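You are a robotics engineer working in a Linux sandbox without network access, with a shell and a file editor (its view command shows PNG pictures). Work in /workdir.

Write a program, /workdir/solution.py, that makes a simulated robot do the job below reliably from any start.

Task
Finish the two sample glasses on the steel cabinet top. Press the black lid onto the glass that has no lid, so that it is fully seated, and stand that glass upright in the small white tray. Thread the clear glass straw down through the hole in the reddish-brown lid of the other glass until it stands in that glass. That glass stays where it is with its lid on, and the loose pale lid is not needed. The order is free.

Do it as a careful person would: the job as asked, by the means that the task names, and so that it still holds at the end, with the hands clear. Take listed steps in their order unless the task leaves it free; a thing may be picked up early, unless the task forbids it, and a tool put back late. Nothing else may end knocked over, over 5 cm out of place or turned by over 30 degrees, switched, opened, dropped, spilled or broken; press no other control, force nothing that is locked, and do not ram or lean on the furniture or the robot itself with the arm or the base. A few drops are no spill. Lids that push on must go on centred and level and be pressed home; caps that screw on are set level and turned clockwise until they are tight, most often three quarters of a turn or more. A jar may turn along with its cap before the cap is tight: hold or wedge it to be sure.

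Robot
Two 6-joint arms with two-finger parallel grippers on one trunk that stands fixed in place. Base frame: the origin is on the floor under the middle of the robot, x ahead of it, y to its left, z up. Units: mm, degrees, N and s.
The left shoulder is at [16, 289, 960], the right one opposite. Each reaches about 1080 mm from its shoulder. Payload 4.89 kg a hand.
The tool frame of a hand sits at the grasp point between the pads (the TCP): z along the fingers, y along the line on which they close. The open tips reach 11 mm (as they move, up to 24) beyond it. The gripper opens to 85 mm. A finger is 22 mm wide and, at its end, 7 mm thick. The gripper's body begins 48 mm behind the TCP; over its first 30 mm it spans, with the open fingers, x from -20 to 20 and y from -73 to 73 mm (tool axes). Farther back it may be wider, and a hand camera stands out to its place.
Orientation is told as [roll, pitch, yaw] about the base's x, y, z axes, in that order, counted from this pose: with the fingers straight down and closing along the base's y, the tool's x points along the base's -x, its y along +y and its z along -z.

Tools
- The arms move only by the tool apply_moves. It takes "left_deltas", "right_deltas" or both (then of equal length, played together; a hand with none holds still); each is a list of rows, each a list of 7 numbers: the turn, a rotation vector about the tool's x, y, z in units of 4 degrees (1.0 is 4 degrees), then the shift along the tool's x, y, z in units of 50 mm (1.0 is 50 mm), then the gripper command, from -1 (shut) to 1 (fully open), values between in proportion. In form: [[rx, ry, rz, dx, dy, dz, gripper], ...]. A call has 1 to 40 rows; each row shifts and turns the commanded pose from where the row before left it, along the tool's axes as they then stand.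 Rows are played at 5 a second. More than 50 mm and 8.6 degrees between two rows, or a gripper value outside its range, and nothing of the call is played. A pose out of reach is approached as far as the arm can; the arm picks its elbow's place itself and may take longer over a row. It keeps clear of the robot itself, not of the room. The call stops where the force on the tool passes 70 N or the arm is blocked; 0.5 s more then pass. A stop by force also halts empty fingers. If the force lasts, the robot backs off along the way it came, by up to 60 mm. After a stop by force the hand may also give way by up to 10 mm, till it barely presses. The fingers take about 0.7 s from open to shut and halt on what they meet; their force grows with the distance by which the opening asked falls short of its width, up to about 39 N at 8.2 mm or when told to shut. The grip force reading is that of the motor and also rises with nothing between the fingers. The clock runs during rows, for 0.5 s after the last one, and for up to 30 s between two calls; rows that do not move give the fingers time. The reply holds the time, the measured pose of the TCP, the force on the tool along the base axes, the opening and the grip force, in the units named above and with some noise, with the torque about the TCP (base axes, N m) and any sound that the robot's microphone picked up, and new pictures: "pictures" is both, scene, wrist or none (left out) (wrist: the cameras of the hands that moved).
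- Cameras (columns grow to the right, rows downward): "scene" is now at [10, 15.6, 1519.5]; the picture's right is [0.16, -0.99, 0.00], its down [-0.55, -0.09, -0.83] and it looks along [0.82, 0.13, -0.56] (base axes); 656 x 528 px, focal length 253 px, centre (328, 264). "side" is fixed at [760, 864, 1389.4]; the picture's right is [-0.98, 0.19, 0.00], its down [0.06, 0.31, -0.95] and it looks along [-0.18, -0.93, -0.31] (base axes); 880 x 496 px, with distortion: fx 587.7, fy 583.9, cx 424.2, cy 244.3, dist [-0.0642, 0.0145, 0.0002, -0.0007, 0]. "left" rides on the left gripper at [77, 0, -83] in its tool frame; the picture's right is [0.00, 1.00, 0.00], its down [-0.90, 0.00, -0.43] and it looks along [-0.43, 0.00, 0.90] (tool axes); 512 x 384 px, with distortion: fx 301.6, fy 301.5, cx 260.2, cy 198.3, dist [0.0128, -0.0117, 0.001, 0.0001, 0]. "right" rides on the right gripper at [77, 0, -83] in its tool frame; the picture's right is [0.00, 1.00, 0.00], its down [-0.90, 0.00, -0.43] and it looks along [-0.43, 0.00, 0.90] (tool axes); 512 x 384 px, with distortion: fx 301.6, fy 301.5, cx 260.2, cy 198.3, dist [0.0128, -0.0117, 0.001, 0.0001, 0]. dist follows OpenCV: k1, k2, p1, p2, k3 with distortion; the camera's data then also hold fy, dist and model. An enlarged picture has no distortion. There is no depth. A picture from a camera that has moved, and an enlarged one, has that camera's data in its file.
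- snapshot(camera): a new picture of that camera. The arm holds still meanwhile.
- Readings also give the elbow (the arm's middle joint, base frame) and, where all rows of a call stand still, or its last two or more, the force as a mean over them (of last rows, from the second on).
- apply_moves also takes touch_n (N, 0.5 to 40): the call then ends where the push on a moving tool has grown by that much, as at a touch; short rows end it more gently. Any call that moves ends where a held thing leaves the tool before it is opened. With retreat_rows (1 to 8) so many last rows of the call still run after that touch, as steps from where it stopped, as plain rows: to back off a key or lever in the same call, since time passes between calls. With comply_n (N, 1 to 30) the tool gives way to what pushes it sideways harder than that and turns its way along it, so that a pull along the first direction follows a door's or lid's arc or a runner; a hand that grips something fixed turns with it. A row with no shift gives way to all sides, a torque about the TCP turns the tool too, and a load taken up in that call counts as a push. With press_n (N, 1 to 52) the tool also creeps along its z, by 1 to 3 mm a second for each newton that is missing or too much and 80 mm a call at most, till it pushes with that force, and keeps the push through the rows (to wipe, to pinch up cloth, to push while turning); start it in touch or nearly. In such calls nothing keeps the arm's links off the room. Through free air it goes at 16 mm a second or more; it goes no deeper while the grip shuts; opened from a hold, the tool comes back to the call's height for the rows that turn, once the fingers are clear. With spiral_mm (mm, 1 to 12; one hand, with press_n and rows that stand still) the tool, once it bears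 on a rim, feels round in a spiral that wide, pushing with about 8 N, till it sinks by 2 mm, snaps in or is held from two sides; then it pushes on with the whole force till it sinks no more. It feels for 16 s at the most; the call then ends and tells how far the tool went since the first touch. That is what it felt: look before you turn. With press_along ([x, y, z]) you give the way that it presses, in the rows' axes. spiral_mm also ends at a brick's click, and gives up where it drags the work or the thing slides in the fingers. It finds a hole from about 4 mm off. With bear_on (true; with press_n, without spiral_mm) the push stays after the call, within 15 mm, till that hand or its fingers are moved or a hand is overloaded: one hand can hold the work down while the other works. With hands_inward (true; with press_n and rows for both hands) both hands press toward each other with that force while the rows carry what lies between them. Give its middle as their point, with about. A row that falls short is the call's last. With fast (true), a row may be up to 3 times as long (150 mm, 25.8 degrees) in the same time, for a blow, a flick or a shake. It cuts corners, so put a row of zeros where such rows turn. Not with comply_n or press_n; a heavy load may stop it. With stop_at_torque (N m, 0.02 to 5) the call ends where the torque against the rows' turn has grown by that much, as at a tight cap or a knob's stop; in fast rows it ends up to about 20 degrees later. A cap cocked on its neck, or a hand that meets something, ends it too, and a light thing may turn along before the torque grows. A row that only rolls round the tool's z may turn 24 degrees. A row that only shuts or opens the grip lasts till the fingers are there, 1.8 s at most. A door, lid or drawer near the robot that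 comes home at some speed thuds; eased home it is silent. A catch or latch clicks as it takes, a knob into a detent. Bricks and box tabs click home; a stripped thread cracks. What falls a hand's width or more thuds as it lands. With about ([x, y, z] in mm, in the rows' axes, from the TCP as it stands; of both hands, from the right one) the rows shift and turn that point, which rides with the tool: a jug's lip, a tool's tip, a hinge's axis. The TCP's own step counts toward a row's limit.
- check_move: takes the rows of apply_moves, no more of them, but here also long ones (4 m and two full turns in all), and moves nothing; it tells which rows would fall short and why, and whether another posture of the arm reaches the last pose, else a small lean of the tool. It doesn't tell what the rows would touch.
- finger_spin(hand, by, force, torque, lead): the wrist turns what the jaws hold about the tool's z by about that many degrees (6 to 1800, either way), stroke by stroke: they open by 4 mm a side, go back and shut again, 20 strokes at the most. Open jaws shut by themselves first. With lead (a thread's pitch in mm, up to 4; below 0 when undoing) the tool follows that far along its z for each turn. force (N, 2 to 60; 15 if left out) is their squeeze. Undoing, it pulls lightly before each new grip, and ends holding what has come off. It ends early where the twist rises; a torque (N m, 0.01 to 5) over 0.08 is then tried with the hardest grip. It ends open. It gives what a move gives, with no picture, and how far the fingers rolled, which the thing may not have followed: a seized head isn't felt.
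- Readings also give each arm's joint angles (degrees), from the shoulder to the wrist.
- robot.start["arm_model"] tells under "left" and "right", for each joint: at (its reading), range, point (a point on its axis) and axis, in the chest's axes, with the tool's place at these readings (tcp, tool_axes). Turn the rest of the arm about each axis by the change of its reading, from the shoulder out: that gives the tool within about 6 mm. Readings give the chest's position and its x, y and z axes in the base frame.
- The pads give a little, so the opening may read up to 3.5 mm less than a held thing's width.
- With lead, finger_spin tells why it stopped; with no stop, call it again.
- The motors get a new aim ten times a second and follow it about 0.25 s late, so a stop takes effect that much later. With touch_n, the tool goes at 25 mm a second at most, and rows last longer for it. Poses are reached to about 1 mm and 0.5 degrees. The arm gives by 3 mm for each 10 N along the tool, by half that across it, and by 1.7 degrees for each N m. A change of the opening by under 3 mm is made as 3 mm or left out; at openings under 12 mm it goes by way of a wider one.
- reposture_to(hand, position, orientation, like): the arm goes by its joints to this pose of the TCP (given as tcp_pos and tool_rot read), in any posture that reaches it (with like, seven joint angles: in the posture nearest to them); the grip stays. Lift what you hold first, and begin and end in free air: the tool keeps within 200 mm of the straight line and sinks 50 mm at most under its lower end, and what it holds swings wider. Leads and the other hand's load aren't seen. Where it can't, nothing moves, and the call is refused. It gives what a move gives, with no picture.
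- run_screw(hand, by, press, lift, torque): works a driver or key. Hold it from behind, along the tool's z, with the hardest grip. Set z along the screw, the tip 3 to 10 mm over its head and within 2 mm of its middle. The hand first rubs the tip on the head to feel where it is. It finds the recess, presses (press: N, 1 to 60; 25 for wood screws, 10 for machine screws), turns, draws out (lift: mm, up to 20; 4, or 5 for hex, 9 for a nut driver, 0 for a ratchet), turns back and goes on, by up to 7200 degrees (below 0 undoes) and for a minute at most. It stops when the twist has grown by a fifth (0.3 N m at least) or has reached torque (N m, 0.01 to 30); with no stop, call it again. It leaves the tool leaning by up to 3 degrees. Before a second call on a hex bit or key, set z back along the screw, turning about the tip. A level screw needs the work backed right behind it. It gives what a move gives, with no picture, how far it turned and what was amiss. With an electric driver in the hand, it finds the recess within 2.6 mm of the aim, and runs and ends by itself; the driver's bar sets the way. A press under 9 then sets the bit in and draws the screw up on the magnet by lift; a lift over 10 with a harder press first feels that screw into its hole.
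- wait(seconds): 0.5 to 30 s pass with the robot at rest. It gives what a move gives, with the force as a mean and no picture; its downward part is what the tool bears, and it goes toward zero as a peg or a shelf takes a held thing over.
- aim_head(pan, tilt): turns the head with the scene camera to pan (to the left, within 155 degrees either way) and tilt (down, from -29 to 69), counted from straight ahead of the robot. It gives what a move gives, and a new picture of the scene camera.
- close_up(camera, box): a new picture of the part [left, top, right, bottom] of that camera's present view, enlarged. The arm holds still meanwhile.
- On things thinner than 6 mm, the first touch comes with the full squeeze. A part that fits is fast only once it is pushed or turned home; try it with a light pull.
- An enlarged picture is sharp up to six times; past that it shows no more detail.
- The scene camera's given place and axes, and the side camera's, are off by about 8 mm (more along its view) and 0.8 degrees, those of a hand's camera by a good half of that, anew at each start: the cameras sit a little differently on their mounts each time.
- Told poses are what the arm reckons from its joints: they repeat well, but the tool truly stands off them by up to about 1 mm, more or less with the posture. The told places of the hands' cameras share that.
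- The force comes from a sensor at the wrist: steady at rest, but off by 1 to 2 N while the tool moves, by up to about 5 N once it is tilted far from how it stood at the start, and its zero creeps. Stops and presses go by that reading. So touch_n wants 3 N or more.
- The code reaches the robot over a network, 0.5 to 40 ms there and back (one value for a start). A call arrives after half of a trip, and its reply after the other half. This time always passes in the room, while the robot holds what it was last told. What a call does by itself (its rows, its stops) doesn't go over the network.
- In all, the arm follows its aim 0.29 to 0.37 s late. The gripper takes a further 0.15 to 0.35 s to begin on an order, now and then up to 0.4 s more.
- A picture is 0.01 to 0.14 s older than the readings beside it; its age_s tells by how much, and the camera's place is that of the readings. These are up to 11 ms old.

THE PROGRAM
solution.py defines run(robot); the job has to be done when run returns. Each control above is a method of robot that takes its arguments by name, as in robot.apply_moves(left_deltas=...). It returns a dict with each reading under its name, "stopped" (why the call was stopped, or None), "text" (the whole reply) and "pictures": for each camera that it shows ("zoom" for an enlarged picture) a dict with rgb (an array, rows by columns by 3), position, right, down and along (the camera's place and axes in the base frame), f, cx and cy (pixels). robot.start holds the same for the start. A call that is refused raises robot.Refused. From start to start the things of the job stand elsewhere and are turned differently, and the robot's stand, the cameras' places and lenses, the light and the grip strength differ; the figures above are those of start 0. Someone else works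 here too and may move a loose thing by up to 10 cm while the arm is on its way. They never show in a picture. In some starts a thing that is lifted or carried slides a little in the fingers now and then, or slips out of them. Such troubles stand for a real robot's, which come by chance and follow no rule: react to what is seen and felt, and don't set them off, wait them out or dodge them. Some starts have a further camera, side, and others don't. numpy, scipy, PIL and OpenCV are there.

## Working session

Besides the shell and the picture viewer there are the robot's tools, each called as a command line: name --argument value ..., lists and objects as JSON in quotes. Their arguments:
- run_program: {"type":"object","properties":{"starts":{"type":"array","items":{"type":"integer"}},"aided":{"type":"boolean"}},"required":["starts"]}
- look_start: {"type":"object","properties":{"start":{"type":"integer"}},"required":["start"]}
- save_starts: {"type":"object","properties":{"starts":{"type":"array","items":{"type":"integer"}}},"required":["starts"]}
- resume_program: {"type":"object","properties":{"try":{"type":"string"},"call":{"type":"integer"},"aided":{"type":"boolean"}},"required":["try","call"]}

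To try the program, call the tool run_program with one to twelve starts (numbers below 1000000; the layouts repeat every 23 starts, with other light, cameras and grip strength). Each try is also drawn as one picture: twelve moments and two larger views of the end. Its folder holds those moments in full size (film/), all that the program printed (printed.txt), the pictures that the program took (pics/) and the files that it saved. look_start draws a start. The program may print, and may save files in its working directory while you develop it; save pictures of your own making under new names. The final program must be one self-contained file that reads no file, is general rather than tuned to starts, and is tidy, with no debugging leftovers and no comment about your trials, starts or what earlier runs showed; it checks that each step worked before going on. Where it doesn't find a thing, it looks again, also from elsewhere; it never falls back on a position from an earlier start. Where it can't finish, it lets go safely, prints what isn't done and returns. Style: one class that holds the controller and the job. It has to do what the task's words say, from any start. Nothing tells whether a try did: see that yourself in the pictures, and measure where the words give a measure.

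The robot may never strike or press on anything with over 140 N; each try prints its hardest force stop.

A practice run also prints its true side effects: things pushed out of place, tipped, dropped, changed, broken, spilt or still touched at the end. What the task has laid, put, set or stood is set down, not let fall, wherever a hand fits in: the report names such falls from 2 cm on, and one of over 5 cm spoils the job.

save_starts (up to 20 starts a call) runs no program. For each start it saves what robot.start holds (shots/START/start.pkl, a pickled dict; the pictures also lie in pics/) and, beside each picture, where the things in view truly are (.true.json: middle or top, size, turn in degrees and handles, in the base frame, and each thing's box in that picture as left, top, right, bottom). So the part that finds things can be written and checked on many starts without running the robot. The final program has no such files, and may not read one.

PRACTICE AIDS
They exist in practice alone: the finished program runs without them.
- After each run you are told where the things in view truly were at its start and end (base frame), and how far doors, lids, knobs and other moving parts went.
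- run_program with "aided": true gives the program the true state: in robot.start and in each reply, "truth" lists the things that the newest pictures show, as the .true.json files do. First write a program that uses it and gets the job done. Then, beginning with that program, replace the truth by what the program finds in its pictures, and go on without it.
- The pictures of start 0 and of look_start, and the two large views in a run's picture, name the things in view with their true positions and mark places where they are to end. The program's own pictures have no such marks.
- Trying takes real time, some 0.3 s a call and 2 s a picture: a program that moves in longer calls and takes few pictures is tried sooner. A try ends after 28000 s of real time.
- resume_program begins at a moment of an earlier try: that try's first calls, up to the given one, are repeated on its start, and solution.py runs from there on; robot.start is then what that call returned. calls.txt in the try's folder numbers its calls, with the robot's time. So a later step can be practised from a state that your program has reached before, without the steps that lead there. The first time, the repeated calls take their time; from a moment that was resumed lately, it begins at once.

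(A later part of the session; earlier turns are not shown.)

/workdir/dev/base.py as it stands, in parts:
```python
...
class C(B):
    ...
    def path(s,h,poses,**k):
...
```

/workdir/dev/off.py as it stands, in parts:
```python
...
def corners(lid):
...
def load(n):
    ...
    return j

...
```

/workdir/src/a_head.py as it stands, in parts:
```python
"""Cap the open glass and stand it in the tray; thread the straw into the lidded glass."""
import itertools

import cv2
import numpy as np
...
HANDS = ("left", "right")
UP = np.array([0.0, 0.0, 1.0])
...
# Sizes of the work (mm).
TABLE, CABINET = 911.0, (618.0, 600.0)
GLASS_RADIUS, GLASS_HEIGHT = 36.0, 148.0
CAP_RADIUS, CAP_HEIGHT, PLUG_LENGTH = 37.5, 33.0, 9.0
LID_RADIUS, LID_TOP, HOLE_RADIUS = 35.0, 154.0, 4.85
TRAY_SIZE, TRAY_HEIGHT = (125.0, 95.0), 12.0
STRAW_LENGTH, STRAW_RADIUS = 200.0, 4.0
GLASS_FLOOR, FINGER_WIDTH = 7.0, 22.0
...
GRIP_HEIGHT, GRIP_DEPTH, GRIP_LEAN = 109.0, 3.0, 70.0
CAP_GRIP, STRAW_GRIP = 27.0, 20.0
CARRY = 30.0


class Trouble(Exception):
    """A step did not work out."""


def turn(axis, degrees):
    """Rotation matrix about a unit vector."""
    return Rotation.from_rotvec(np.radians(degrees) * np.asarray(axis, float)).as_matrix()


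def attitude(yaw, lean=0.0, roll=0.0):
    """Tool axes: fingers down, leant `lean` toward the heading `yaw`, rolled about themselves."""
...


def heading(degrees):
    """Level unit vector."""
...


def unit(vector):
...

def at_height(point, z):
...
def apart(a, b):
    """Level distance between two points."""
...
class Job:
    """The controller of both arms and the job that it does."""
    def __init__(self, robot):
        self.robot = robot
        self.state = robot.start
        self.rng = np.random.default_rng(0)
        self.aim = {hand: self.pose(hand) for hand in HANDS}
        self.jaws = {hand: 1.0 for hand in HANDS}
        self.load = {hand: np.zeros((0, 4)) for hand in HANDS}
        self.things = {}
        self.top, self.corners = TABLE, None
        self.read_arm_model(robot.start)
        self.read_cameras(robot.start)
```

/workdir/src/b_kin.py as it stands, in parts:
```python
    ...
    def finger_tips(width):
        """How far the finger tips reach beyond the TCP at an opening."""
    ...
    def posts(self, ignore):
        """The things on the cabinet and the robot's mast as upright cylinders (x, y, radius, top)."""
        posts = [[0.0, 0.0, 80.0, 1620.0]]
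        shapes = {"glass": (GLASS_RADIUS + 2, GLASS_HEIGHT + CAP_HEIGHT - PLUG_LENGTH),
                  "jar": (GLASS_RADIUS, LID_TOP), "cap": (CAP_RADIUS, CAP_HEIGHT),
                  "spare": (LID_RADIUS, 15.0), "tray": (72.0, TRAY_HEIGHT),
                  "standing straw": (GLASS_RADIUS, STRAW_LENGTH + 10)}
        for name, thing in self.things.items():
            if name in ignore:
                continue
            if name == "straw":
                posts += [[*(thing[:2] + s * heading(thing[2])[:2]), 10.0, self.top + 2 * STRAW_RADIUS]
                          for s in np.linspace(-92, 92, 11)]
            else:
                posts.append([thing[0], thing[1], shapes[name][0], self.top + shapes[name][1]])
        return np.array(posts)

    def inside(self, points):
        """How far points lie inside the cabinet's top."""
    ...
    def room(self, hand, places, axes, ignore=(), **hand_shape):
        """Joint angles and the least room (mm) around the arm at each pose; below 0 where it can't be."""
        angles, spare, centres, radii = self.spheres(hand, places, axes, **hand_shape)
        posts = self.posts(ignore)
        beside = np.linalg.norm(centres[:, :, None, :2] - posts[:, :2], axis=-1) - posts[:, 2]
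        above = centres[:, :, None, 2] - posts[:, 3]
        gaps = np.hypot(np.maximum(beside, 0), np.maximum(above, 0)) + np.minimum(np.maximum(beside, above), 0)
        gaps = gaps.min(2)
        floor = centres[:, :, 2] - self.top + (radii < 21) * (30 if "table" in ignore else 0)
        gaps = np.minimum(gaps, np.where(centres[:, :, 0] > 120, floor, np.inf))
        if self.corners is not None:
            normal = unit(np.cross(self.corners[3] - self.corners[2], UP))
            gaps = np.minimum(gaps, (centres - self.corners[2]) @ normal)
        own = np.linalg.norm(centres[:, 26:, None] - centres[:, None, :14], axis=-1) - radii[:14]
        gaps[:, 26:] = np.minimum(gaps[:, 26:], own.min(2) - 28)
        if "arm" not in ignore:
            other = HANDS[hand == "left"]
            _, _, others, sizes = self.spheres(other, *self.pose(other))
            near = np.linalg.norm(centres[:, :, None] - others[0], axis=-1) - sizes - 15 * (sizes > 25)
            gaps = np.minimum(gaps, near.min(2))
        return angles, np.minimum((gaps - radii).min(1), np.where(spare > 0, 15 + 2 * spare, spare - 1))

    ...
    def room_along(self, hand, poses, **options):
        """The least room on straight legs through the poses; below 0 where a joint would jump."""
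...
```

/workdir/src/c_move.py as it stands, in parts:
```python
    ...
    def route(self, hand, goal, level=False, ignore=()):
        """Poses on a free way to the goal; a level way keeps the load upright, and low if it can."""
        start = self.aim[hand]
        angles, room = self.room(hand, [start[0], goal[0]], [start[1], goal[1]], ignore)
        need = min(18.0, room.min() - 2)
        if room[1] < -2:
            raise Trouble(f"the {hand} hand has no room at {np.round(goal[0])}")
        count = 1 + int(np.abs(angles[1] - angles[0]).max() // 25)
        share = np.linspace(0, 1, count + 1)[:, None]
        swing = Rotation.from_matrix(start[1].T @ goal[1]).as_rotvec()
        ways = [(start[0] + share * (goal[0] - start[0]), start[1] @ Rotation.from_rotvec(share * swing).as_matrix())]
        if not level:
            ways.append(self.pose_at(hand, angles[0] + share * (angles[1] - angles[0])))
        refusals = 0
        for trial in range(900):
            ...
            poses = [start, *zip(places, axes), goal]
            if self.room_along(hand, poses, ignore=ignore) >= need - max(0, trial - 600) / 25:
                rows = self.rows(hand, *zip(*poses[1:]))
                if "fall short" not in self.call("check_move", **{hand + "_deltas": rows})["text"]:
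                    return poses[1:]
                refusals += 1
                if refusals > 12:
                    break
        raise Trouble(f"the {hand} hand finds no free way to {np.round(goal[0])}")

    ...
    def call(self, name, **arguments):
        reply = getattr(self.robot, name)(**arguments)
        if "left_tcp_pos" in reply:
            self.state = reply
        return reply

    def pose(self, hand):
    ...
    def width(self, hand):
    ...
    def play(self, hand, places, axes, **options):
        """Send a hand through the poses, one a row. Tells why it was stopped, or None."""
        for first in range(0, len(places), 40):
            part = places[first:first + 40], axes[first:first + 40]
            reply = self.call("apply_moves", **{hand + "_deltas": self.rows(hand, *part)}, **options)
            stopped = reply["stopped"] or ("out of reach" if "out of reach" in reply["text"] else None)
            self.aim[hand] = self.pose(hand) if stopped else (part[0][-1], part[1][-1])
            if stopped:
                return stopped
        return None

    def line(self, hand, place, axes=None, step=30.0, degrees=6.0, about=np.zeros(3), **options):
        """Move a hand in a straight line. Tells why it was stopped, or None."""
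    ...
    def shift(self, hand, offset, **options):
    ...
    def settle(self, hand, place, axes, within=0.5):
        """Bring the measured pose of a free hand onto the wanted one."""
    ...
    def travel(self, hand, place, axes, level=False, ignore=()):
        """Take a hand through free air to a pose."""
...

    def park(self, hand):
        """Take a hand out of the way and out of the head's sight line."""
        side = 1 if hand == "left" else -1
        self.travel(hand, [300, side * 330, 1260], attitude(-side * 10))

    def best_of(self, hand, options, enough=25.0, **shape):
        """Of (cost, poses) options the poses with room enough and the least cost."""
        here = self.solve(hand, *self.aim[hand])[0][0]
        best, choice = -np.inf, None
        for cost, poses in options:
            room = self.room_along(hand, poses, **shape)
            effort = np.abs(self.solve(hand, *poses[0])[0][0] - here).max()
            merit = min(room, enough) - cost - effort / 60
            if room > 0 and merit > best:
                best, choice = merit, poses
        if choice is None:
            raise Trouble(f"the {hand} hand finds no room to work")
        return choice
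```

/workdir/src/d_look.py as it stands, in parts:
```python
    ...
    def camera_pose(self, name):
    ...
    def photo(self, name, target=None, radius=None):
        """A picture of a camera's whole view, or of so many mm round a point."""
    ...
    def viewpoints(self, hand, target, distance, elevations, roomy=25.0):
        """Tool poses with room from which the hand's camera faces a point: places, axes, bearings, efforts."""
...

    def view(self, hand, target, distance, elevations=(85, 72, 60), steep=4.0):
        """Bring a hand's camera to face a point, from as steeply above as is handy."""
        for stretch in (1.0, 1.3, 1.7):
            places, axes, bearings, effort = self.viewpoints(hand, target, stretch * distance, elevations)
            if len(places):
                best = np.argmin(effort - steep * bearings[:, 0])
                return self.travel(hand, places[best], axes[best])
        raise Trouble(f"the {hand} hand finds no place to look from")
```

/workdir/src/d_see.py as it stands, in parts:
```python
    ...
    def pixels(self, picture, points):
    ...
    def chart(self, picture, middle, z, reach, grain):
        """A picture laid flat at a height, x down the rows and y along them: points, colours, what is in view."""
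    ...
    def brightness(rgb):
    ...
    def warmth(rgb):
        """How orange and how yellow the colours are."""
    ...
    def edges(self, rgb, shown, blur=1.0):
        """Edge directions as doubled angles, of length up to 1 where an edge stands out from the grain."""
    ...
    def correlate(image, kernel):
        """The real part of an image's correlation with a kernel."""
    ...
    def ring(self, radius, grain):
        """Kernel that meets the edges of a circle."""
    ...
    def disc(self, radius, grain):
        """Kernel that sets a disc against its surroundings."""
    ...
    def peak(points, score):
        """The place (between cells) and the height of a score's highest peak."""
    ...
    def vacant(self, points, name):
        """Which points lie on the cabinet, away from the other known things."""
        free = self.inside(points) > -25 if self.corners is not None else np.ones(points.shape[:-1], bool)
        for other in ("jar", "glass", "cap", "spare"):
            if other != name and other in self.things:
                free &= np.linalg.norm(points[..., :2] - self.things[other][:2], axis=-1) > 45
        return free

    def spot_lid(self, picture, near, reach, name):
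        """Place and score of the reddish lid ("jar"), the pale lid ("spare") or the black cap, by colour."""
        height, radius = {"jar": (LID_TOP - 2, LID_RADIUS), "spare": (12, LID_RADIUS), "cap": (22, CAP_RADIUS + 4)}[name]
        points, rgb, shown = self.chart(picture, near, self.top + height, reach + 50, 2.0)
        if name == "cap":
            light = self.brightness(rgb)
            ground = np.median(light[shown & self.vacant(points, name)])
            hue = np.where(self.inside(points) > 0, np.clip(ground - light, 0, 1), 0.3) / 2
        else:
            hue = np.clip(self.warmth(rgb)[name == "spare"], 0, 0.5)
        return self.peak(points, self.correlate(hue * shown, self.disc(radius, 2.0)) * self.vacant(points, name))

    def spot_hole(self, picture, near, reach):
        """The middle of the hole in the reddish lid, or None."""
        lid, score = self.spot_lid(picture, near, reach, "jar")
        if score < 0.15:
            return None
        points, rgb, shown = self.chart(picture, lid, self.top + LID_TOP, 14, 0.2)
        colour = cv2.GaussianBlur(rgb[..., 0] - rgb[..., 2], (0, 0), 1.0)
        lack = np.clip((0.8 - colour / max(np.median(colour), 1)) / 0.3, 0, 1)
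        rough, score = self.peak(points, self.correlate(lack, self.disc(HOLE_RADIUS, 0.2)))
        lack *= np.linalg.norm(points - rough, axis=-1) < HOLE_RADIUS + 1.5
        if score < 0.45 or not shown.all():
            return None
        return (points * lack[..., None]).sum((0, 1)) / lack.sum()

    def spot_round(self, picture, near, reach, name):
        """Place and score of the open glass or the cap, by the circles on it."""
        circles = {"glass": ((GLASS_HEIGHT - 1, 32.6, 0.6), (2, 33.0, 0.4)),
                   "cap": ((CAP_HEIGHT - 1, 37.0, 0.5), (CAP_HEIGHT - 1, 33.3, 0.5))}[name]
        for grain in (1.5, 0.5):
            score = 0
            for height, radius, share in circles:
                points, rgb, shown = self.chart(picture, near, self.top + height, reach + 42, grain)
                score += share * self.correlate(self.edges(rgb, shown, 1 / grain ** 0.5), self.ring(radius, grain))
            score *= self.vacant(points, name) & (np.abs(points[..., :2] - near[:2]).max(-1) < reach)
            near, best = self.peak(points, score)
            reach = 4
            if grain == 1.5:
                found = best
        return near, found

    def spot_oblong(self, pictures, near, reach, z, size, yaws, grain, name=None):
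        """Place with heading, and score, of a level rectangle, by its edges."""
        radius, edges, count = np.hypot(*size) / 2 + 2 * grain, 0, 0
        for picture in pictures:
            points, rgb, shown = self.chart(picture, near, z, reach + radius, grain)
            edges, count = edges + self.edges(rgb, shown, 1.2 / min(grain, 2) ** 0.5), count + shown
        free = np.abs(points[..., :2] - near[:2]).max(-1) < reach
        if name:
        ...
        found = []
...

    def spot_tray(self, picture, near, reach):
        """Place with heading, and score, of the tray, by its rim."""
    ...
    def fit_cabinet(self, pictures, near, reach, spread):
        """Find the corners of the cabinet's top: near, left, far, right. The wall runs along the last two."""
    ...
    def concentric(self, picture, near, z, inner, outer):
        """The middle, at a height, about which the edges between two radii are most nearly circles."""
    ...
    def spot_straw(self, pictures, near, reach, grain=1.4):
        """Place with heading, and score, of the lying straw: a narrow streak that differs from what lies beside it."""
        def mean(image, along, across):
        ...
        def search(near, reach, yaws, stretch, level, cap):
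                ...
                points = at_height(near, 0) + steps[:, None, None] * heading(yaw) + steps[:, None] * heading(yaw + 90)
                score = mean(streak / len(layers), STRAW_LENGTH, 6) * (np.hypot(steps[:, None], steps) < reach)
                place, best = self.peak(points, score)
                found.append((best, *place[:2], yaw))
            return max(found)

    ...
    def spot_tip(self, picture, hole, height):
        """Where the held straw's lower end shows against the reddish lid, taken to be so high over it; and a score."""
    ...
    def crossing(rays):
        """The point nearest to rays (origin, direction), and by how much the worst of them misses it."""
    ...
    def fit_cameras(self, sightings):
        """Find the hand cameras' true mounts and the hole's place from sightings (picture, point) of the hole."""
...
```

```bash
cd /workdir; python - <<'E'
import re
def sub(f,a,b,n=1):
    s=open(f).read(); assert a in s,(f,a); open(f,'w').write(s.replace(a,b) if n==0 else s.replace(a,b,n))
f='src/a_head.py'
sub(f,"import itertools\n","import itertools\nimport re\n")
sub(f,"CARRY = 30.0\n",'''CARRY = 30.0

# For each thing: the height looked at, the camera's distance, and the least score that counts as seen.
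SIGHTS = {"jar": (LID_TOP, 280, 0.2), "spare": (12, 300, 0.08), "cap": (CAP_HEIGHT, 230, 0.55),
          "glass": (GLASS_HEIGHT, 220, 0.45), "tray": (TRAY_HEIGHT, 330, 0.42), "straw": (STRAW_RADIUS, 300, 0.36)}
''')
sub(f,'''        self.things = {}
        self.top, self.corners = TABLE, None
''','''        self.way_out, self.taken_from = {}, {}
        self.things, self.ruled_out = {}, {name: [] for name in SIGHTS}
        self.top, self.corners = TABLE, None
        self.surveyed = self.snapped = self.capped = False
''')
f='src/b_kin.py'
sub(f,'''        gaps = np.minimum(gaps, np.where(centres[:, :, 0] > 120, floor, np.inf))
        if self.corners is not None:
            normal = unit(np.cross(self.corners[3] - self.corners[2], UP))
            gaps = np.minimum(gaps, (centres - self.corners[2]) @ normal)
''','''        gaps = np.minimum(gaps, np.where(centres[:, :, 0] > 120, floor, np.inf))
        if not self.surveyed:
            gaps[:, 14:] = np.minimum(gaps[:, 14:], floor[:, 14:] - LID_TOP)
        if self.corners is not None:
            normal = unit(np.cross(self.corners[3] - self.corners[2], UP))
            gaps = np.minimum(gaps, (centres - self.corners[2]) @ normal - (8 if self.surveyed else 30))
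''')
f='src/c_move.py'
sub(f,'''            self.state = reply
        return reply''','''            self.state = reply
        self.snapped |= bool(re.search("heard:.*snap", reply["text"]))
        return reply''')
sub(f,'''            if stopped:
                return stopped
        return None
''','''            if len(self.load[hand]) and ("left the tool" in (stopped or "") or self.width(hand) < 4):
                self.load[hand] = np.zeros((0, 4))
                raise Trouble(f"the load slipped out of the {hand} hand")
            if stopped:
                return stopped
        return None
''')
s=open(f).read(); a=s.index('    def park('); b=s.index('    def best_of')
s=s[:a]+'''    def idle(self, hand):
        return hand not in self.way_out and not len(self.load[hand])

    def park(self, hand):
        """Take an idle hand out of the way and out of the head's sight line."""
        side = 1 if hand == "left" else -1
        place = np.array([300, side * 330, 1260])
        if self.idle(hand) and np.linalg.norm(self.aim[hand][0] - place) > 20:
            self.travel(hand, place, attitude(-side * 10))

    def hold(self, hand, name, spheres, low, high):
        """Shut the fingers on a thing of a known width; from here on it counts as the hand's load."""
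        if not low < self.grip(hand, 0) < high:
            raise Trouble(f"the {hand} hand missed the {name}")
        self.load[hand], self.taken_from[hand] = spheres, (name, self.aim[hand], self.things.pop(name))

    def open(self, hand):
        """Open the fingers round what stands between them."""
        self.load[hand] = np.zeros((0, 4))
        self.grip(hand, 85 if self.width(hand) > 30 else 30)

    def withdraw(self, hand):
        """Take a hand back out by the way that it came in."""
        if hand in self.way_out:
            self.shift(hand, self.way_out.pop(hand), step=12)

    def set_down(self, hand, depth):
        """Lower a load till it bears on something; tells how far the hand came down, or None if it did not."""
        before = self.aim[hand][0][2]
        if not self.shift(hand, -depth * UP, step=1.5, touch_n=3):
            return None
        return before - self.aim[hand][0][2]

'''+s[b:]
s=s.replace("    def best_of(self, hand, options, enough=25.0, **shape):","    def best_of(self, hand, options, enough=25.0, **shape):")
open(f,'w').write(s)

f='src/d_look.py'
s=open(f).read(); a=s.index('    def view(')
s=s[:a]+'''    def view(self, hands, target, distance, elevations=(85, 72, 60), dislike=lambda bearings: -4 * bearings[:, 0]):
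        """Bring the camera of the first hand that can do so to face a point, by default from steeply above."""
        for stretch, hand in itertools.product((1.0, 1.3, 1.7), filter(self.idle, hands)):
            self.park(other_than(hand))
            places, axes, bearings, effort = self.viewpoints(hand, target, stretch * distance, elevations)
            for best in np.argsort(effort + dislike(bearings))[:3] if len(places) else ():
                try:
                    self.travel(hand, places[best], axes[best])
                    return hand
                except NoWay:
                    continue
        raise NoWay("no hand finds a place to look from")

    def turn_head(self, pan, tilt):
        picture = self.call("aim_head", pan=pan, tilt=tilt)["pictures"]["scene"]
        frame = np.column_stack([picture[key] for key in ("right", "down", "along")])
        self.mount["scene"] = (np.array(picture["position"]), frame)
'''
open(f,'w').write(s)
sub('src/a_head.py','''def turn(axis''','''class NoWay(Trouble):
    """There is no room for a move; nothing was moved."""


def other_than(hand):
    return HANDS[hand == "left"]


def skew(a, b):
    """The angle, 0 to 90 degrees, between lines of two headings."""
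    return np.abs((a - b + 90) % 180 - 90)


def turn(axis''')
sub('src/b_kin.py','other = HANDS[hand == "left"]','other = other_than(hand)')
f='src/c_move.py'
sub(f,'raise Trouble(f"the {hand} hand has no room','raise NoWay(f"the {hand} hand has no room')
sub(f,'raise Trouble(f"the {hand} hand finds no free','raise NoWay(f"the {hand} hand finds no free')
sub(f,'raise Trouble(f"the {hand} hand finds no room','raise NoWay(f"the {hand} hand finds no room')

f='src/d_see.py'
sub(f,'''                free &= np.linalg.norm(points[..., :2] - self.things[other][:2], axis=-1) > 45
        return free''','''                free &= np.linalg.norm(points[..., :2] - self.things[other][:2], axis=-1) > 45
        for spot in self.ruled_out[name]:
            free &= np.linalg.norm(points[..., :2] - spot[:2], axis=-1) > 70
        return free''')
s=open(f).read(); a=s.index('    def spot_lid'); b=s.index('    def spot_hole')
s=s[:a]+'''    def spot_lid(self, picture, near, reach, name):
        """Place and score of the reddish lid ("jar"), the pale lid ("spare") or the black cap, by colour."""
        height, radius = {"jar": (LID_TOP - 2, LID_RADIUS), "spare": (12, LID_RADIUS), "cap": (22, CAP_RADIUS + 4),
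                          "glass": (CAPPED_HEIGHT - 10, CAP_RADIUS + 3)}[name]
        points, rgb, shown = self.chart(picture, near, self.top + height, reach + 50, 2.0)
        if name in ("jar", "spare"):
            hue = np.clip(self.warmth(rgb)[name == "spare"], 0, 0.5)
        else:
            light = self.brightness(rgb)
            ground = np.percentile(light[shown], 60) if shown.any() else 0
            hue = np.where(self.inside(points) > 0, np.clip(ground - light, 0, 1), 0.3) / 2
        return self.peak(points, self.correlate(hue * shown, self.disc(radius, 2.0)) * self.vacant(points, name))

'''+s[b:]
a=s.index('    def spot_round'); b=s.index('    def spot_oblong')
s=s[:a]+'''    def without_cap(self, picture):
        """The picture with the lying cap, whose outline is like a glass's rim, left out."""
        if "cap" not in self.things:
            return picture
        outline = np.array([at_height(self.things["cap"], self.top + z) + (CAP_RADIUS + 7) * heading(angle)
                            for z in (0, CAP_HEIGHT) for angle in range(0, 360, 30)])
        hull = cv2.convexHull(self.pixels(picture, outline).clip(-9999, 9999).astype(np.int32))
        return picture | {"open": cv2.fillConvexPoly(picture["open"].copy(), hull, 0)}

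    def spot_round(self, picture, near, reach, name):
        """Place and score of the glass or the cap, by the circles on it."""
        if name == "glass" and not self.capped:
            picture, circles = self.without_cap(picture), ((GLASS_HEIGHT - 1, 32.6, 0.6), (2, 33.0, 0.4))
        else:
            height = CAP_HEIGHT if name == "cap" else CAPPED_HEIGHT
            circles = ((height - 1, 37.0, 0.5), (height - 1, 33.3, 0.5))
        score = 0
        for height, radius, share in circles:
            points, rgb, shown = self.chart(picture, near, self.top + height, reach + 42, 1.5)
            score += share * self.correlate(self.edges(rgb, shown, 0.8), self.ring(radius, 1.5))
        score *= self.vacant(points, name) & (np.abs(points[..., :2] - near[:2]).max(-1) < reach)
        return self.peak(points, score)

'''+s[b:]
s=s.replace('''(np.hypot(steps[:, None], steps) < reach)
                place, best = self.peak(points, score)''','''(np.hypot(steps[:, None], steps) < reach)
                for spot in self.ruled_out["straw"]:
                    score *= (np.linalg.norm(points[..., :2] - spot[:2], axis=-1) > 90) | (skew(yaw, spot[2]) > 10)
                place, best = self.peak(points, score)''')
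s=s.rstrip()+'''

    def fit_head(self, picture, matches):
        """Find the head camera's true mount from (point as its picture told it, true point, weight) matches."""
        place, frame = self.eye(picture)
        rays = [unit(told - place) @ frame for told, _, _ in matches]

        def misses(trim):
            place, frame = self.eye(picture, trim)
            out = [np.cross(point - place, frame @ ray) * weight for (_, point, weight), ray in zip(matches, rays)]
            return np.concatenate([trim / [8, 8, 12, 0.8, 0.8, 0.8], *out])

        self.trim["scene"] = optimize.least_squares(misses, self.trim["scene"], loss="soft_l1").x
'''
open(f,'w').write(s)
sub('src/a_head.py','LID_RADIUS, LID_TOP, HOLE','CAPPED_HEIGHT = GLASS_HEIGHT + CAP_HEIGHT - PLUG_LENGTH\nLID_RADIUS, LID_TOP, HOLE')
sub('src/b_kin.py','GLASS_HEIGHT + CAP_HEIGHT - PLUG_LENGTH','CAPPED_HEIGHT')
E
cat > src/d_survey.py <<'E'

    # ------------------------------------------------------------------ finding things

    def spot(self, name, pictures, near, reach):
        """Where pictures show a thing within reach of a point, or None."""
        picture = pictures[-1]
        least, by_head = SIGHTS[name][2], picture["camera"] == "scene"
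        if name == "straw":
            place, score = self.spot_straw(pictures, near, reach)
        elif name == "tray":
            place, score = self.spot_tray(picture, near, reach)
        elif name in ("jar", "spare"):
            place, score = self.spot_lid(picture, near, reach, name)
        elif by_head and (name == "cap" or self.capped):
            (place, score), least = self.spot_lid(picture, near, reach, name), 0.18
        else:
            place, score = self.spot_round(picture, near, reach, name)
            if score > least and not by_head:
                place = self.concentric(picture, place, place[2], 28, 39)[0]
        self.note("spot", name, picture["camera"], place, score)
        return place if score > least else None

    def overview(self):
        """The head's picture of the whole top, with idle hands out of its way."""
        for hand in HANDS:
            self.park(hand)
        return self.photo("scene", AHEAD if self.corners is None else self.corners.mean(0) + 40 * UP, 400)

    def scan(self, names, picture):
        """Note where the head's picture shows these things."""
        for name in names:
            place = self.spot(name, [picture], self.corners.mean(0), 420)
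            if place is not None:
                self.things[name] = place

    def sweep(self, name):
        """Look for a thing with the hand cameras, quarter by quarter of the top."""
        middle = self.corners.mean(0)
        for corner in self.corners:
            target = (middle + corner) / 2 + SIGHTS[name][0] * UP
            try:
                hand = self.view(HANDS[::1 if target[1] > 40 else -1], target, 400, (70, 55))
            except NoWay:
                continue
            place = self.spot(name, [self.photo(hand)], target, 230)
            if place is not None:
                self.things[name] = place
                return

    def inspect(self, name, hands):
        """Look at where a thing is thought to be from close by; tells where it shows, or None."""
        height, distance, _ = SIGHTS[name]
        guess = self.things[name]
        target, pictures = at_height(guess, self.top + height), []
        if name == "straw":
            for slant in (50, 10):
                hand = self.view(hands, target, distance, (45, 55),
                                 lambda bearings: 8 * np.abs(skew(bearings[:, 1], guess[2]) - slant) + 3 * bearings[:, 0])
                pictures.append(self.photo(hand, target, 130))
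        else:
            pictures.append(self.photo(self.view(hands, target, distance), target, 130))
        return self.spot(name, pictures, guess, 125)

    def locate(self, name, hands=HANDS[::-1]):
        """Find a thing and make sure of its place from close by."""
        misses = 0
        while misses < 4:
            if name not in self.things and misses < 3:
                self.scan([name], self.overview())
            if name not in self.things:
                self.sweep(name)
            if name not in self.things:
                break
            guess, place = self.things[name], self.inspect(name, hands)
            if place is None:
                self.ruled_out[name] += [guess] * (misses > 0)
                del self.things[name]
                misses += 1
                continue
            self.things[name], self.ruled_out[name] = place, []
            if apart(place, guess) < 25:
                return place
            misses += 0.5
        self.ruled_out[name] = []
        raise Trouble(f"the {name} was not found")

    def calibrate(self):
        """Sight the hole in the reddish lid from all round, which gives its place and the hand cameras' mounts."""
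        sightings, wide = [], []
        for hand in HANDS:
            used = []

            def likeness(bearings):
                gaps = [np.minimum(np.abs((bearings - before + 180) % 360 - 180) @ [1, 0.6, 0.8], 100) for before in used]
                return -6 * np.min(gaps, 0) if used else -4 * bearings[:, 0]

            for distance in (330, 210, 430, 250, 380):
                target = at_height(self.things["jar"], self.top + LID_TOP)
                self.view([hand], target, distance, (80, 62, 45), likeness)
                used.append(self.bearing(hand))
                picture = self.photo(hand, target, 70 if sightings else 100)
                hole = self.spot_hole(picture, target, 70)
                if hole is not None:
                    self.things["jar"] = hole
                    sightings.append((picture, hole))
                if distance in (330, 430):
                    wide.append(self.photo(hand))
        if min(sum(picture["camera"] == hand for picture, _ in sightings) for hand in HANDS) < 4:
            raise Trouble("the hole in the reddish lid was not seen")
        hole, miss = self.fit_cameras(sightings)
        self.note("calibrated", hole, miss)
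        if miss > 3:
            raise Trouble("the views of the reddish lid disagree")
        self.things["jar"], self.top = hole, hole[2] - LID_TOP
        return wide

    def survey(self):
        """Find the cabinet and all that stands on it."""
        self.turn_head(3, 45)
        picture = self.overview()
        outline, score = self.fit_cabinet([picture], np.array([*AHEAD[:2], 45]), 200, 20)
        if score < 0.25:
            raise Trouble("the cabinet was not found")
        self.scan(["jar", "spare", "cap", "tray"], picture)
        told = [(corner, 0.15) for corner in self.corners]
        self.locate("jar")
        wide = self.calibrate()
        self.fit_cabinet(wide, outline, 50, 4)
        matches = [(seen, corner, weight) for (seen, weight), corner in zip(told, self.corners)]
        lid = self.things["jar"] - 2 * UP
        self.fit_head(picture, matches + [(self.spot_lid(picture, lid, 70, "jar")[0], lid, 0.5)])
        self.scan(["spare", "cap", "tray", "glass", "straw"], picture)
        self.locate("glass", HANDS)
        self.surveyed = True
E
python - <<'E'
def sub(f,a,b):
    s=open(f).read(); assert a in s,(f,a); open(f,'w').write(s.replace(a,b,1))
sub('/workdir/src/a_head.py',"TABLE, CABINET = 911.0, (618.0, 600.0)\n","TABLE, CABINET = 911.0, (618.0, 600.0)\nAHEAD = np.array([640.0, 40.0, TABLE + 40])\n")
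sub('/workdir/src/d_look.py',"    def turn_head",'''    def bearing(self, hand):
        """Elevation, heading and roll (degrees) of a hand camera's view, as `viewpoints` counts them."""
        yaw, pitch, roll = Rotation.from_matrix(self.camera_pose(hand)[1]).as_euler("ZYZ", degrees=True)
        return np.array([pitch - 90, yaw + 180, roll + 180])

    def turn_head''')
E
cat > src/e_cap.py <<'E'

    # ------------------------------------------------------------------ the glass

    @staticmethod
    def drum(axes, foot, radius, height):
        """Small spheres, in tool axes, round an upright cylinder whose foot lies at `foot` from the TCP."""
        points = [foot + (radius - 5) * heading(a) + z * UP
                  for a in range(0, 360, 45) for z in np.linspace(5, height - 5, 2 + int(height // 70))]
        return np.column_stack([np.array(points) @ axes, np.full(len(points), 5.0)])

    def side_grip(self, spot, yaw):
        """The tool pose that holds a glass standing at a spot."""
        axes = attitude(yaw, GRIP_LEAN)
        return at_height(spot, self.top + GRIP_HEIGHT) + GRIP_DEPTH * axes[:, 2], axes

    def grip_heading(self):
        return np.degrees(np.arctan2(*self.aim["left"][1][1::-1, 2]))

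    def clasp_glass(self):
        """Shut the left hand, which lies open round the glass or just before it, on the glass."""
        spot, yaw = self.things["glass"], self.grip_heading()
        place, axes = self.side_grip(spot, yaw)
        self.way_out["left"] = -95 * heading(yaw)
        self.line("left", place, axes, step=10)
        self.settle("left", place, axes, within=1.0)
        height = CAPPED_HEIGHT if self.capped else GLASS_HEIGHT
        self.hold("left", "glass", self.drum(axes, at_height(spot, self.top) - place, GLASS_RADIUS, height), 62, 75)

    def take_glass(self):
        """Take hold of the glass from the side with the left hand."""
        checked = None
        for _ in range(4):
            spot = self.locate("glass", HANDS)
            self.park("right")
            self.grip("left", 85)
            grips = [(yaw, *self.side_grip(spot, yaw)) for yaw in range(-135, 91, 5)]
            options = [(0, [(place - 95 * heading(yaw), axes), (place, axes)]) for yaw, place, axes in grips]
            self.travel("left", *self.best_of("left", options, ignore=("glass",))[0])
            seen, score = self.spot_round(self.photo("left"), spot, 110, "glass")
            self.note("side", seen - spot, score)
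            if (apart(seen, spot) < 14 and score > 0.2) or (checked is not None and apart(spot, checked) < 5):
                return self.clasp_glass()
            checked = spot
        raise Trouble("the glass does not keep still")

    def free_spots(self):
        """Hovering poses of the held glass over free spots where both hands have room, with their costs."""
        posts, spots = self.posts(()), []
        margins = np.where(posts[:, 3] > self.top + 25, 95, GLASS_RADIUS)
        for x, y in itertools.product(range(380, 760, 20), range(-160, 320, 20)):
            spot = np.array([x, y, self.top])
            gap = min(np.min(np.linalg.norm(posts[:, :2] - spot[:2], axis=1) - posts[:, 2] - margins), self.inside(spot) - 70)
            if gap > 10 and apart(spot, self.base) < 790:
                spots.append((apart(spot, self.aim["left"][0]) / 60 + apart(spot, [480, 60]) / 40 - min(gap, 40) / 5, spot))
        grips = [(cost + abs(yaw + 40) / 15, *self.side_grip(spot, yaw))
                 for cost, spot in sorted(spots, key=lambda option: option[0])[:40:2] for yaw in range(-90, 1, 15)]
        return [(cost, [(place + CARRY * UP, axes), (place + 12 * UP, axes)]) for cost, place, axes in grips]

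    def carry_glass(self, place, axes):
        """Lift the held glass a little and take it, upright, to a hovering pose."""
        self.way_out.pop("left", None)
        self.line("left", at_height(self.aim["left"][0], place[2]), step=8)
        self.travel("left", place, axes, level=True)

    def stand_glass(self, floor=0.0):
        """Lower the hovering glass onto what is under it and open the hand, which stays round it."""
        self.shift("left", (floor + 12 - CARRY) * UP, step=4, touch_n=3)
        depth = self.set_down("left", 22)
        self.note("stood", depth, self.aim["left"][0][2] - self.top - GRIP_HEIGHT, self.state["left_wrist_force"], self.state["left_wrist_torque"])
        if depth is None:
            raise Trouble("the glass finds nothing to stand on")
        self.leave_glass()

    def leave_glass(self):
        place, axes = self.pose("left")
        self.things["glass"] = place - GRIP_DEPTH * axes[:, 2]
        self.way_out["left"] = -95 * heading(self.grip_heading())
        self.open("left")

    def regrip_glass(self):
        """Let the standing glass settle, see where it is and take a fresh, central hold of it."""
        self.leave_glass()
        guess = self.things["glass"]
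        target = at_height(guess, self.top + (CAPPED_HEIGHT if self.capped else GLASS_HEIGHT))
        spot = self.spot("glass", [self.photo(self.view(["right"], target, 210), target, 90)], guess, 40)
        if spot is None or apart(spot, guess) > 22:
            raise Trouble("the glass does not stand in the left hand")
        self.things["glass"] = spot
        self.clasp_glass()
        return spot

    def stand_in_tray(self):
        """Stand the capped glass in the middle of the tray."""
        if self.idle("left"):
            self.take_glass()
        else:
            self.regrip_glass()
        tray = self.locate("tray")
        for _ in range(3):
            self.park("right")
            grips = [(yaw, *self.side_grip(tray, yaw)) for yaw in range(-135, 91, 5)]
            options = [(0, [(place + CARRY * UP, axes), (place + 6 * UP, axes), (place + 6 * UP - 95 * heading(yaw), axes)])
                       for yaw, place, axes in grips]
            self.carry_glass(*self.best_of("left", options, ignore=("tray",), width=85, load=np.zeros((0, 4)))[0])
            aimed, tray = tray, self.tray_under_glass(tray)
            self.things["tray"] = tray
            if apart(aimed, tray) < 5:
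                break
        else:
            raise Trouble("the tray does not keep still")
        self.stand_glass(TRAY_FLOOR)
        self.withdraw("left")
        glass = self.locate("glass", HANDS)
        offset = np.abs((glass - tray)[:2] @ turn(UP, tray[2])[:2, :2])
        self.note("in tray", offset)
        if (offset > np.array(TRAY_SIZE) / 2 - GLASS_RADIUS - 3).any():
            raise Trouble("the glass does not stand in the tray")

    def tray_under_glass(self, tray):
        """Where the tray is, seen past the glass that hovers over its last known place."""
        target = at_height(tray, self.top + TRAY_HEIGHT)
        place = self.spot("tray", [self.photo("scene", target, 170)], tray, 125)
        if place is not None and apart(place, tray) < 12:
            return tray
        place = self.spot("tray", [self.photo(self.view(["right"], target, 380, (45, 55)), target, 170)], tray, 125)
        if place is None:
            raise Trouble("the tray is out of sight")
        return place

    # ------------------------------------------------------------------ the cap

    def measure_rim(self, guess):
        """The middle of the glass's rim from two opposite views, in which the camera's errors cancel."""
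        rim = at_height(guess, self.top + GLASS_HEIGHT - 1)
        options = [(0, [(rim + 95 * UP, attitude(yaw + part)) for part in (0, 90, 180)]) for yaw in range(-180, 1, 15)]
        found = []
        for pose in self.best_of("right", options)[::2]:
            self.travel("right", *pose)
            middle, roundness = self.concentric(self.photo("right", rim, 55), rim, rim[2], 28, 39)
            self.note("rim", middle, roundness)
            if roundness < 0.25:
                raise Trouble("the glass's rim was not seen")
            found.append(middle)
        return np.mean(found, 0) + UP

    def cap_in_hand(self):
        """Where the held cap's top shows, in tool axes."""
        place, axes = self.pose("right")
        top = place + (CAP_HEIGHT - CAP_GRIP - 1) * UP
        middle, roundness = self.concentric(self.photo("right", top, 45), top, top[2], 30, 39)
        self.note("held cap", (middle - place) @ axes, roundness, self.width("right"))
        return (middle - place) @ axes

    def take_cap(self):
        """Pick the cap up from above with the right hand, centred between the fingers both ways."""
        hand, height = "right", self.top + CAP_GRIP
        self.grip(hand, 85)
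        for _ in range(4):
            spot = at_height(self.things["cap"], height)
            options = [(0, [(spot + 60 * UP, attitude(yaw)), (spot, attitude(yaw)), (spot, attitude(yaw + swing))])
                       for yaw in range(-180, 180, 15) for swing in (90, -90)]
            above, first, second = self.best_of(hand, options, ignore=("cap", "table"))
            self.travel(hand, *above)
            seen = self.spot("cap", [self.photo(hand)], spot, 30)
            if seen is not None and apart(seen, spot) < 3.5:
                break
            self.locate("cap")
        else:
            raise Trouble("the cap does not keep still")
        self.way_out[hand] = 60 * UP
        if self.line(hand, *first, step=5, touch_n=5):
            raise Trouble("the fingers met the cap")
        self.grip(hand, 0)
        self.grip(hand, 85)
        self.line(hand, *second)
        self.settle(hand, *second)
        self.hold(hand, "cap", self.drum(second[1], -CAP_GRIP * UP, CAP_RADIUS, CAP_HEIGHT), 72, 78)

    def twist_cap(self, rim, yaw):
        """Work the cap's plug into the glass: set on slightly tilted, it finds its way in under a light, steady twist."""
        hand, centre = "right", rim.copy()

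        def go(height, yaw, tilt, aside=1.0, **options):
            axes = attitude(yaw) @ turn([1, 0, 0], tilt)
            return self.line(hand, centre + height * UP + aside * heading(yaw + 90) - axes @ PLUG, axes, about=PLUG, **options)

        def level():
            place, axes = self.pose(hand)
            return (place + axes @ PLUG)[2] - rim[2]

        go(12, yaw, 1.2, -2.5, step=10)
        if not go(-8, yaw, 1.2, -2.5, step=0.5, touch_n=3):
            raise Trouble("the cap did not meet the glass")
        met = level()
        height = met - 1.5
        go(height, yaw, 1.2, -2.5)
        go(height, yaw, 1.2, step=0.5)
        log = []
        for stroke in range(20):
            force = np.array(self.state[hand + "_wrist_force"])
            centre[:2] += 0.15 * (force + 3 * heading(yaw + 90))[:2]
            height += 0.27 * (force[2] - 4)
            yaw -= 7.5
            go(height, yaw, max(0.5, 1.2 - stroke / 19), degrees=0.4)
            log.append(round(level(), 1))
            if stroke >= 13 and level() < met - 2.0:
                break
        self.note("twist", round(met, 1), *log, centre - rim)
        go(height, yaw + 4, 0, degrees=1)
        for _ in range(12):
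            centre[:2] += 0.15 * np.array(self.state[hand + "_wrist_force"][:2])
            height -= 3
            if go(height, yaw + 4, 0, step=1.5) or self.state[hand + "_wrist_force"][2] > 18:
                break
        sunk = met - level()
        go(level() - 1, yaw + 4, 0)
        self.note("sunk", sunk)
        return sunk

    def press(self, spot, force):
        """Press straight down with the shut fingers of the right hand; tells the height of their tips under load."""
        hand, tips = "right", self.finger_tips(0) * UP
        self.line(hand, spot + tips, step=12)
        self.shift(hand, -25 * UP, step=2, touch_n=4)
        for _ in range(12):
            lacking = force - self.state[hand + "_wrist_force"][2]
            if lacking < 0 or self.shift(hand, -min(6, 2 + lacking / 3) * UP, step=2):
                break
        height = (self.pose(hand)[0] - tips)[2]
        self.line(hand, spot + tips, step=10)
        return height

    def press_home(self, rim):
        """Press the started cap home, in the middle and round its edge; tells whether it sits level and fully down."""
        self.grip("right", 0)
        above = rim + (CAP_HEIGHT + 5) * UP
        for _ in range(2):
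            self.press(above, 50)
            heights = np.array([self.press(above + 22 * heading(a), 50) for a in (0, 180, 90, 270)])
            heights -= self.top + CAPPED_HEIGHT
            self.note("pressed", heights, self.snapped)
            if np.ptp(heights) < 1.2 and heights.mean() < (3 if self.snapped else 0.8):
                return True
        return False

    def cap_glass(self):
        """The left hand holds the glass on a free spot while the right one puts the cap on."""
        for name in ("straw", "tray", "cap"):
            if name in self.wanted:
                self.locate(name)
        self.take_glass()
        self.carry_glass(*self.best_of("left", self.free_spots(), enough=12, ignore=("arm",))[0])
        self.stand_glass()
        rim = self.measure_rim(self.regrip_glass())
        self.take_cap()
        gripped = self.cap_in_hand()
        self.withdraw("right")
        hover = rim + (CAP_GRIP + 35) * UP
        options = [(abs(yaw - 60) / 10, [(hover - 30 * UP, attitude(yaw - part)) for part in (0, 75, 150)])
                   for yaw in range(-30, 181, 15)]
        axes = self.best_of("right", options, enough=10, load=np.zeros((0, 4)))[0][1]
        self.travel("right", hover, axes, level=True)
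        if np.linalg.norm(self.cap_in_hand() - gripped) > 9:
            raise Trouble("the cap has slid in the fingers")
        self.way_out["right"], self.snapped = 45 * UP, False
        if self.twist_cap(rim, np.degrees(np.arctan2(-axes[0, 1], axes[1, 1]))) < 2.2:
            raise Trouble("the cap does not start into the glass")
        self.open("right")
        self.shift("right", 40 * UP, step=12)
        self.capped = True
        seated = self.press_home(rim)
        self.withdraw("right")
        if not seated:
            raise Trouble("the cap is not fully seated")
E
cat > src/g_straw.py <<'E'

    # ------------------------------------------------------------------ the straw

    def straw_grip(self, end, lean, roll):
        """The tool pose that pinches the lying straw near one end, and the pinched point in tool axes."""
        straw = self.things["straw"]
        axes, along = attitude(straw[2] + end, lean, roll), heading(straw[2] + end)
        point = at_height(straw, self.top + STRAW_RADIUS) - (STRAW_LENGTH / 2 - STRAW_GRIP) * along
        tips = self.finger_tips(0)
        drop = tips * np.cos(np.radians(lean)) + FINGER_WIDTH / 2 * np.sin(np.radians(lean))
        pinch = at_height((tips - 3) * axes[:, 2] - 0.3 * lean * along, STRAW_RADIUS - 1 - drop)
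        return point - pinch, axes, pinch @ axes

    def plan_straw(self):
        """Hand, grip and upright attitude with the most room for picking up and threading the straw."""
        hole, plans = at_height(self.things["jar"], self.top + LID_TOP), []
        sunk = STRAW_LENGTH - STRAW_GRIP - LID_TOP + GLASS_FLOOR
        for hand, end, lean, roll in itertools.product(HANDS, (0, 180), (5, 15, 30), (0, 180)):
            place, axes, pinch = self.straw_grip(end, lean, roll)
            low = self.room_along(hand, [(place + 60 * UP, axes), (place, axes)], ignore=("straw", "table", "arm"), width=30)
            for yaw in range(-180, 180, 15) if low > 0 else ():
                upright = attitude(yaw, 90 - lean, 180 - roll)
                poses = [(hole + z * UP - upright @ pinch, upright) for z in (STRAW_LENGTH + 10, sunk)]
                poses.append((poses[1][0] - 50 * upright[:, 2], upright))
                high = self.room_along(hand, poses, ignore=("straw", "arm"), width=30)
                merit = (min(low, 22) + min(high, 12) + 3 * min(low, high, 8) - lean / 6 - 2 * (hand == "left")
                         - abs(yaw - (-50 if hand == "left" else 50)) / 15)
                if high > 0:
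                    plans.append((merit, hand, (end, lean, roll), upright))
        if not plans:
            raise NoWay("no hand has room to thread the straw")
        return max(plans, key=lambda plan: plan[0])[1:]

    def take_straw(self, hand, grip):
        """Pinch the straw near its end and lift it; tells the pinched point and the far tip in tool axes."""
        place, axes, pinch = self.straw_grip(*grip)
        self.grip(hand, 30)
        self.travel(hand, place + 60 * UP, axes)
        self.way_out[hand] = 50 * UP
        self.line(hand, place + 12 * UP, step=12)
        if self.line(hand, place - 5 * UP, step=1, touch_n=3):
            self.shift(hand, 1.5 * UP)
        self.note("pinch", self.pose(hand)[0] - place)
        if self.pose(hand)[0][2] > place[2] + 4.5:
            raise Trouble("the fingers came down on the straw")
        along = heading(self.things["straw"][2] + grip[0]) @ axes
        spheres = np.array([[*(pinch + s * along), 5] for s in np.linspace(0, STRAW_LENGTH - STRAW_GRIP - 5, 10)])
        self.hold(hand, "straw", spheres, 5, 10)
        self.withdraw(hand)
        return pinch, pinch + (STRAW_LENGTH - STRAW_GRIP) * along

    def sight_tip(self, camera, hole):
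        """The sight line, counted from the hole, on which a camera sees the straw's tip; or None."""
        picture = self.photo(camera, hole + 12 * UP, 55)
        seen = self.spot_hole(picture, hole, 20)
        if seen is None:
            return None
        tip, score = self.spot_tip(picture, seen, 12)
        self.note("tip", camera, seen - hole, tip - seen, score)
        eye = self.eye(picture)[0]
        return (eye - seen, unit(tip - eye)) if score > 0.4 else None

    def tip_from_hole(self, watcher, hole, anew):
        """Where the straw's tip is from the hole, by the head's and the free hand's cameras; or None."""
        rays = [ray for ray in [self.sight_tip("scene", hole)] if ray]
        for look in range(3):
            bearings = [np.degrees(np.arctan2(*direction[1::-1])) for _, direction in rays]
            if anew or look:
                self.view([watcher], hole + 12 * UP, 220, (40, 48),
                          lambda views: -8 * np.min([skew(views[:, 1], b) for b in bearings or [0]], 0).clip(0, 75))
            rays += [ray for ray in [self.sight_tip(watcher, hole)] if ray]
            if not rays:
                return None
            if len(rays) > 1 and min(a[1] @ b[1] for a, b in itertools.combinations(rays, 2)) < 0.9:
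                offset, miss = self.crossing(rays)
                self.note("offset", offset, miss)
                return offset if miss < 0.8 else None
        return None

    def steer_tip(self, hand, tip, goal):
        """Bring a point of the tool to a place, going by the measured pose."""
        for _ in range(8):
            place, axes = self.pose(hand)
            error = goal - place - axes @ tip
            if np.hypot(*error[:2]) < 0.25 and abs(error[2]) < 1.5:
                return
            self.shift(hand, error * (1 if np.linalg.norm(error) > 2 else 0.7), step=3)

    def start_straw(self, hand, tip, hole):
        """Aim the straw's tip at the hole by sight and slip it in; tells where the tip is in tool axes."""
        anew, lowered, bumps = True, 0, 0
        for _ in range(12):
            offset = self.tip_from_hole(other_than(hand), hole, anew)
            anew = offset is None
            if offset is None:
                if lowered > 30:
                    break
                touched = self.shift(hand, -8 * UP, step=1, touch_n=3)
                lowered += 8
                if touched:
                    self.shift(hand, 13 * UP, step=3)
                continue
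            place, axes = self.pose(hand)
            tip = (hole + offset - place) @ axes
            if np.hypot(*offset[:2]) < 0.5 + 0.2 * bumps and offset[2] < 15:
                self.steer_tip(hand, tip, hole + 2.5 * UP + 0.5 * (bumps > 0) * heading(137 * bumps))
                if not self.shift(hand, -18 * UP, step=1, touch_n=3):
                    return tip
                self.note("bump", self.pose(hand)[0] + self.pose(hand)[1] @ tip - hole)
                bumps += 1
                self.shift(hand, 4 * UP, step=2)
            self.steer_tip(hand, tip, hole + 11 * UP)
        raise Trouble("the straw's tip does not find the hole")

    def thread_straw(self):
        """Thread the straw down through the hole in the reddish lid till it stands on the glass's floor."""
        self.locate("jar")
        self.locate("straw")
        hand, grip, upright = self.plan_straw()
        self.park(other_than(hand))
        pinch, tip = self.take_straw(hand, grip)
        hole = at_height(self.things["jar"], self.top + LID_TOP)
        self.travel(hand, hole + 20 * UP - upright @ tip, upright)
        self.way_out[hand] = 50 * UP
        tip = self.start_straw(hand, tip, hole)
        place, axes = self.pose(hand)
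        down, left = axes @ unit(tip - pinch), (place + axes @ tip)[2] - self.top - GLASS_FLOOR
        self.note("entered", down, left, np.linalg.norm(tip - pinch))
        self.way_out[hand] = -(left + 45) * down
        if not self.shift(hand, (left - 10) * down, step=4, touch_n=4):
            self.shift(hand, 16 * down, step=1, touch_n=3)
        now, axes = self.pose(hand)
        short = (now + axes @ tip)[2] - self.top - GLASS_FLOOR
        self.note("short", short)
        if short > 15:
            self.way_out[hand] = place - now - 45 * down
            raise Trouble("the straw sticks in the hole")
        self.shift(hand, UP)
        self.way_out[hand] = -50 * axes[:, 2] + 10 * UP
        self.open(hand)
        self.withdraw(hand)
        self.things["standing straw"] = hole
E
cat > src/h_work.py <<'E'

    # ------------------------------------------------------------------ the job

    def put_back(self, hand):
        """Set a hand's load down where it was taken from, or the glass where it stands."""
        name, (place, axes), spot = self.taken_from[hand]
        if name == "glass" and hand in self.way_out:
            return self.leave_glass()
        self.withdraw(hand)
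        self.travel(hand, place + CARRY * UP, axes, level=name != "straw")
        self.shift(hand, (14 - CARRY) * UP, step=4, touch_n=3)
        self.set_down(hand, 22)
        self.things[name] = spot
        self.way_out[hand] = -95 * heading(self.grip_heading()) if name == "glass" else 60 * UP
        self.open(hand)

    def clear_hands(self):
        """Set down whatever is held and take both hands away."""
        for hand in HANDS[::-1]:
            if len(self.load[hand]):
                self.put_back(hand)
            elif hand in self.way_out:
                self.open(hand)
            self.withdraw(hand)
        for hand in HANDS[::-1]:
            self.park(hand)

    def attempt(self, step, tries):
        """Try a step, starting afresh after each trouble; tells whether it was done."""
        for _ in range(tries):
            try:
                step()
                return True
            except (Trouble, self.robot.Refused) as trouble:
                print(f"{step.__name__}: {trouble}")
            try:
                self.clear_hands()
                if self.surveyed:
                    self.scan([name for name in SIGHTS if name in self.wanted], self.overview())
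            except (Trouble, self.robot.Refused) as trouble:
                print(f"clearing up: {trouble}")
        return False

    def work(self):
        self.wanted = set(SIGHTS)
        undone = []
        if not self.attempt(self.survey, 3):
            return print("Not done: the things on the cabinet were not found.")
        if not self.attempt(self.cap_glass, 5):
            undone.append("the black lid is not seated")
        self.wanted.discard("cap")
        if not self.attempt(self.stand_in_tray, 4):
            undone.append("the glass does not stand in the tray")
        if not self.attempt(self.thread_straw, 6):
            undone.append("the straw is not threaded")
        self.attempt(self.clear_hands, 2)
        print("Not done: " + "; ".join(undone) + "." if undone else "Done.")
E
python - <<'E'
def sub(f,a,b):
    s=open(f).read(); assert a in s,(f,a); open(f,'w').write(s.replace(a,b,1))
sub('/workdir/src/a_head.py',"TRAY_SIZE, TRAY_HEIGHT = (125.0, 95.0), 12.0","TRAY_SIZE, TRAY_HEIGHT, TRAY_FLOOR = (125.0, 95.0), 12.0, 2.0")
sub('/workdir/src/a_head.py',"CARRY = 30.0\n","PLUG = np.array([0.0, 0.0, CAP_GRIP])\nCARRY = 30.0\n")
E
cat > dev/full.py <<'E'
LOG=open('log.txt','w')
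def _note(s,*a):
    print('%3d %.0fs'%(s.ncall,s.state['clock']),*[round(float(x),2) if isinstance(x,(float,np.floating)) else x for x in a],file=LOG,flush=True)
Job.note=_note; Job.ncall=0
_call=Job.call
def _c(s,name,**k):
    s.ncall+=1; r=_call(s,name,**k)
    for l in r['text'].split('\n'):
        if 'heard' in l or 'leant' in l or ('stopped' in l and 'touch' not in l): s.note('!!',l[:150])
    return r
Job.call=_c
_print=print
def print(*a,**k):
    _print(*a,**k)
    if 'file' not in k: _print('>>',*a,file=LOG,flush=True)
def run(robot):
    Job(robot).work()
E
python - <<'E'
import sys; sys.path.insert(0,'/workdir/dev')
from off import *
j=load(0); t=np.array([700,0,1065.]); p,a,b,e=j.viewpoints('right',t,300,(62,))
for k in (0,7,20):
    j.pose=lambda h,k=k:(p[k],a[k]); print(b[k],j.bearing('right'))
E
dev/b.sh full; python -m pyflakes solution.py 2>/dev/null | head
```

```text
[ 62. 100.   0.] [ 62. 100. 360.]
[ 62. 160.  30.] [ 62. 160.  30.]
[ 62. 200. 240.] [ 62. 200. 240.]
```

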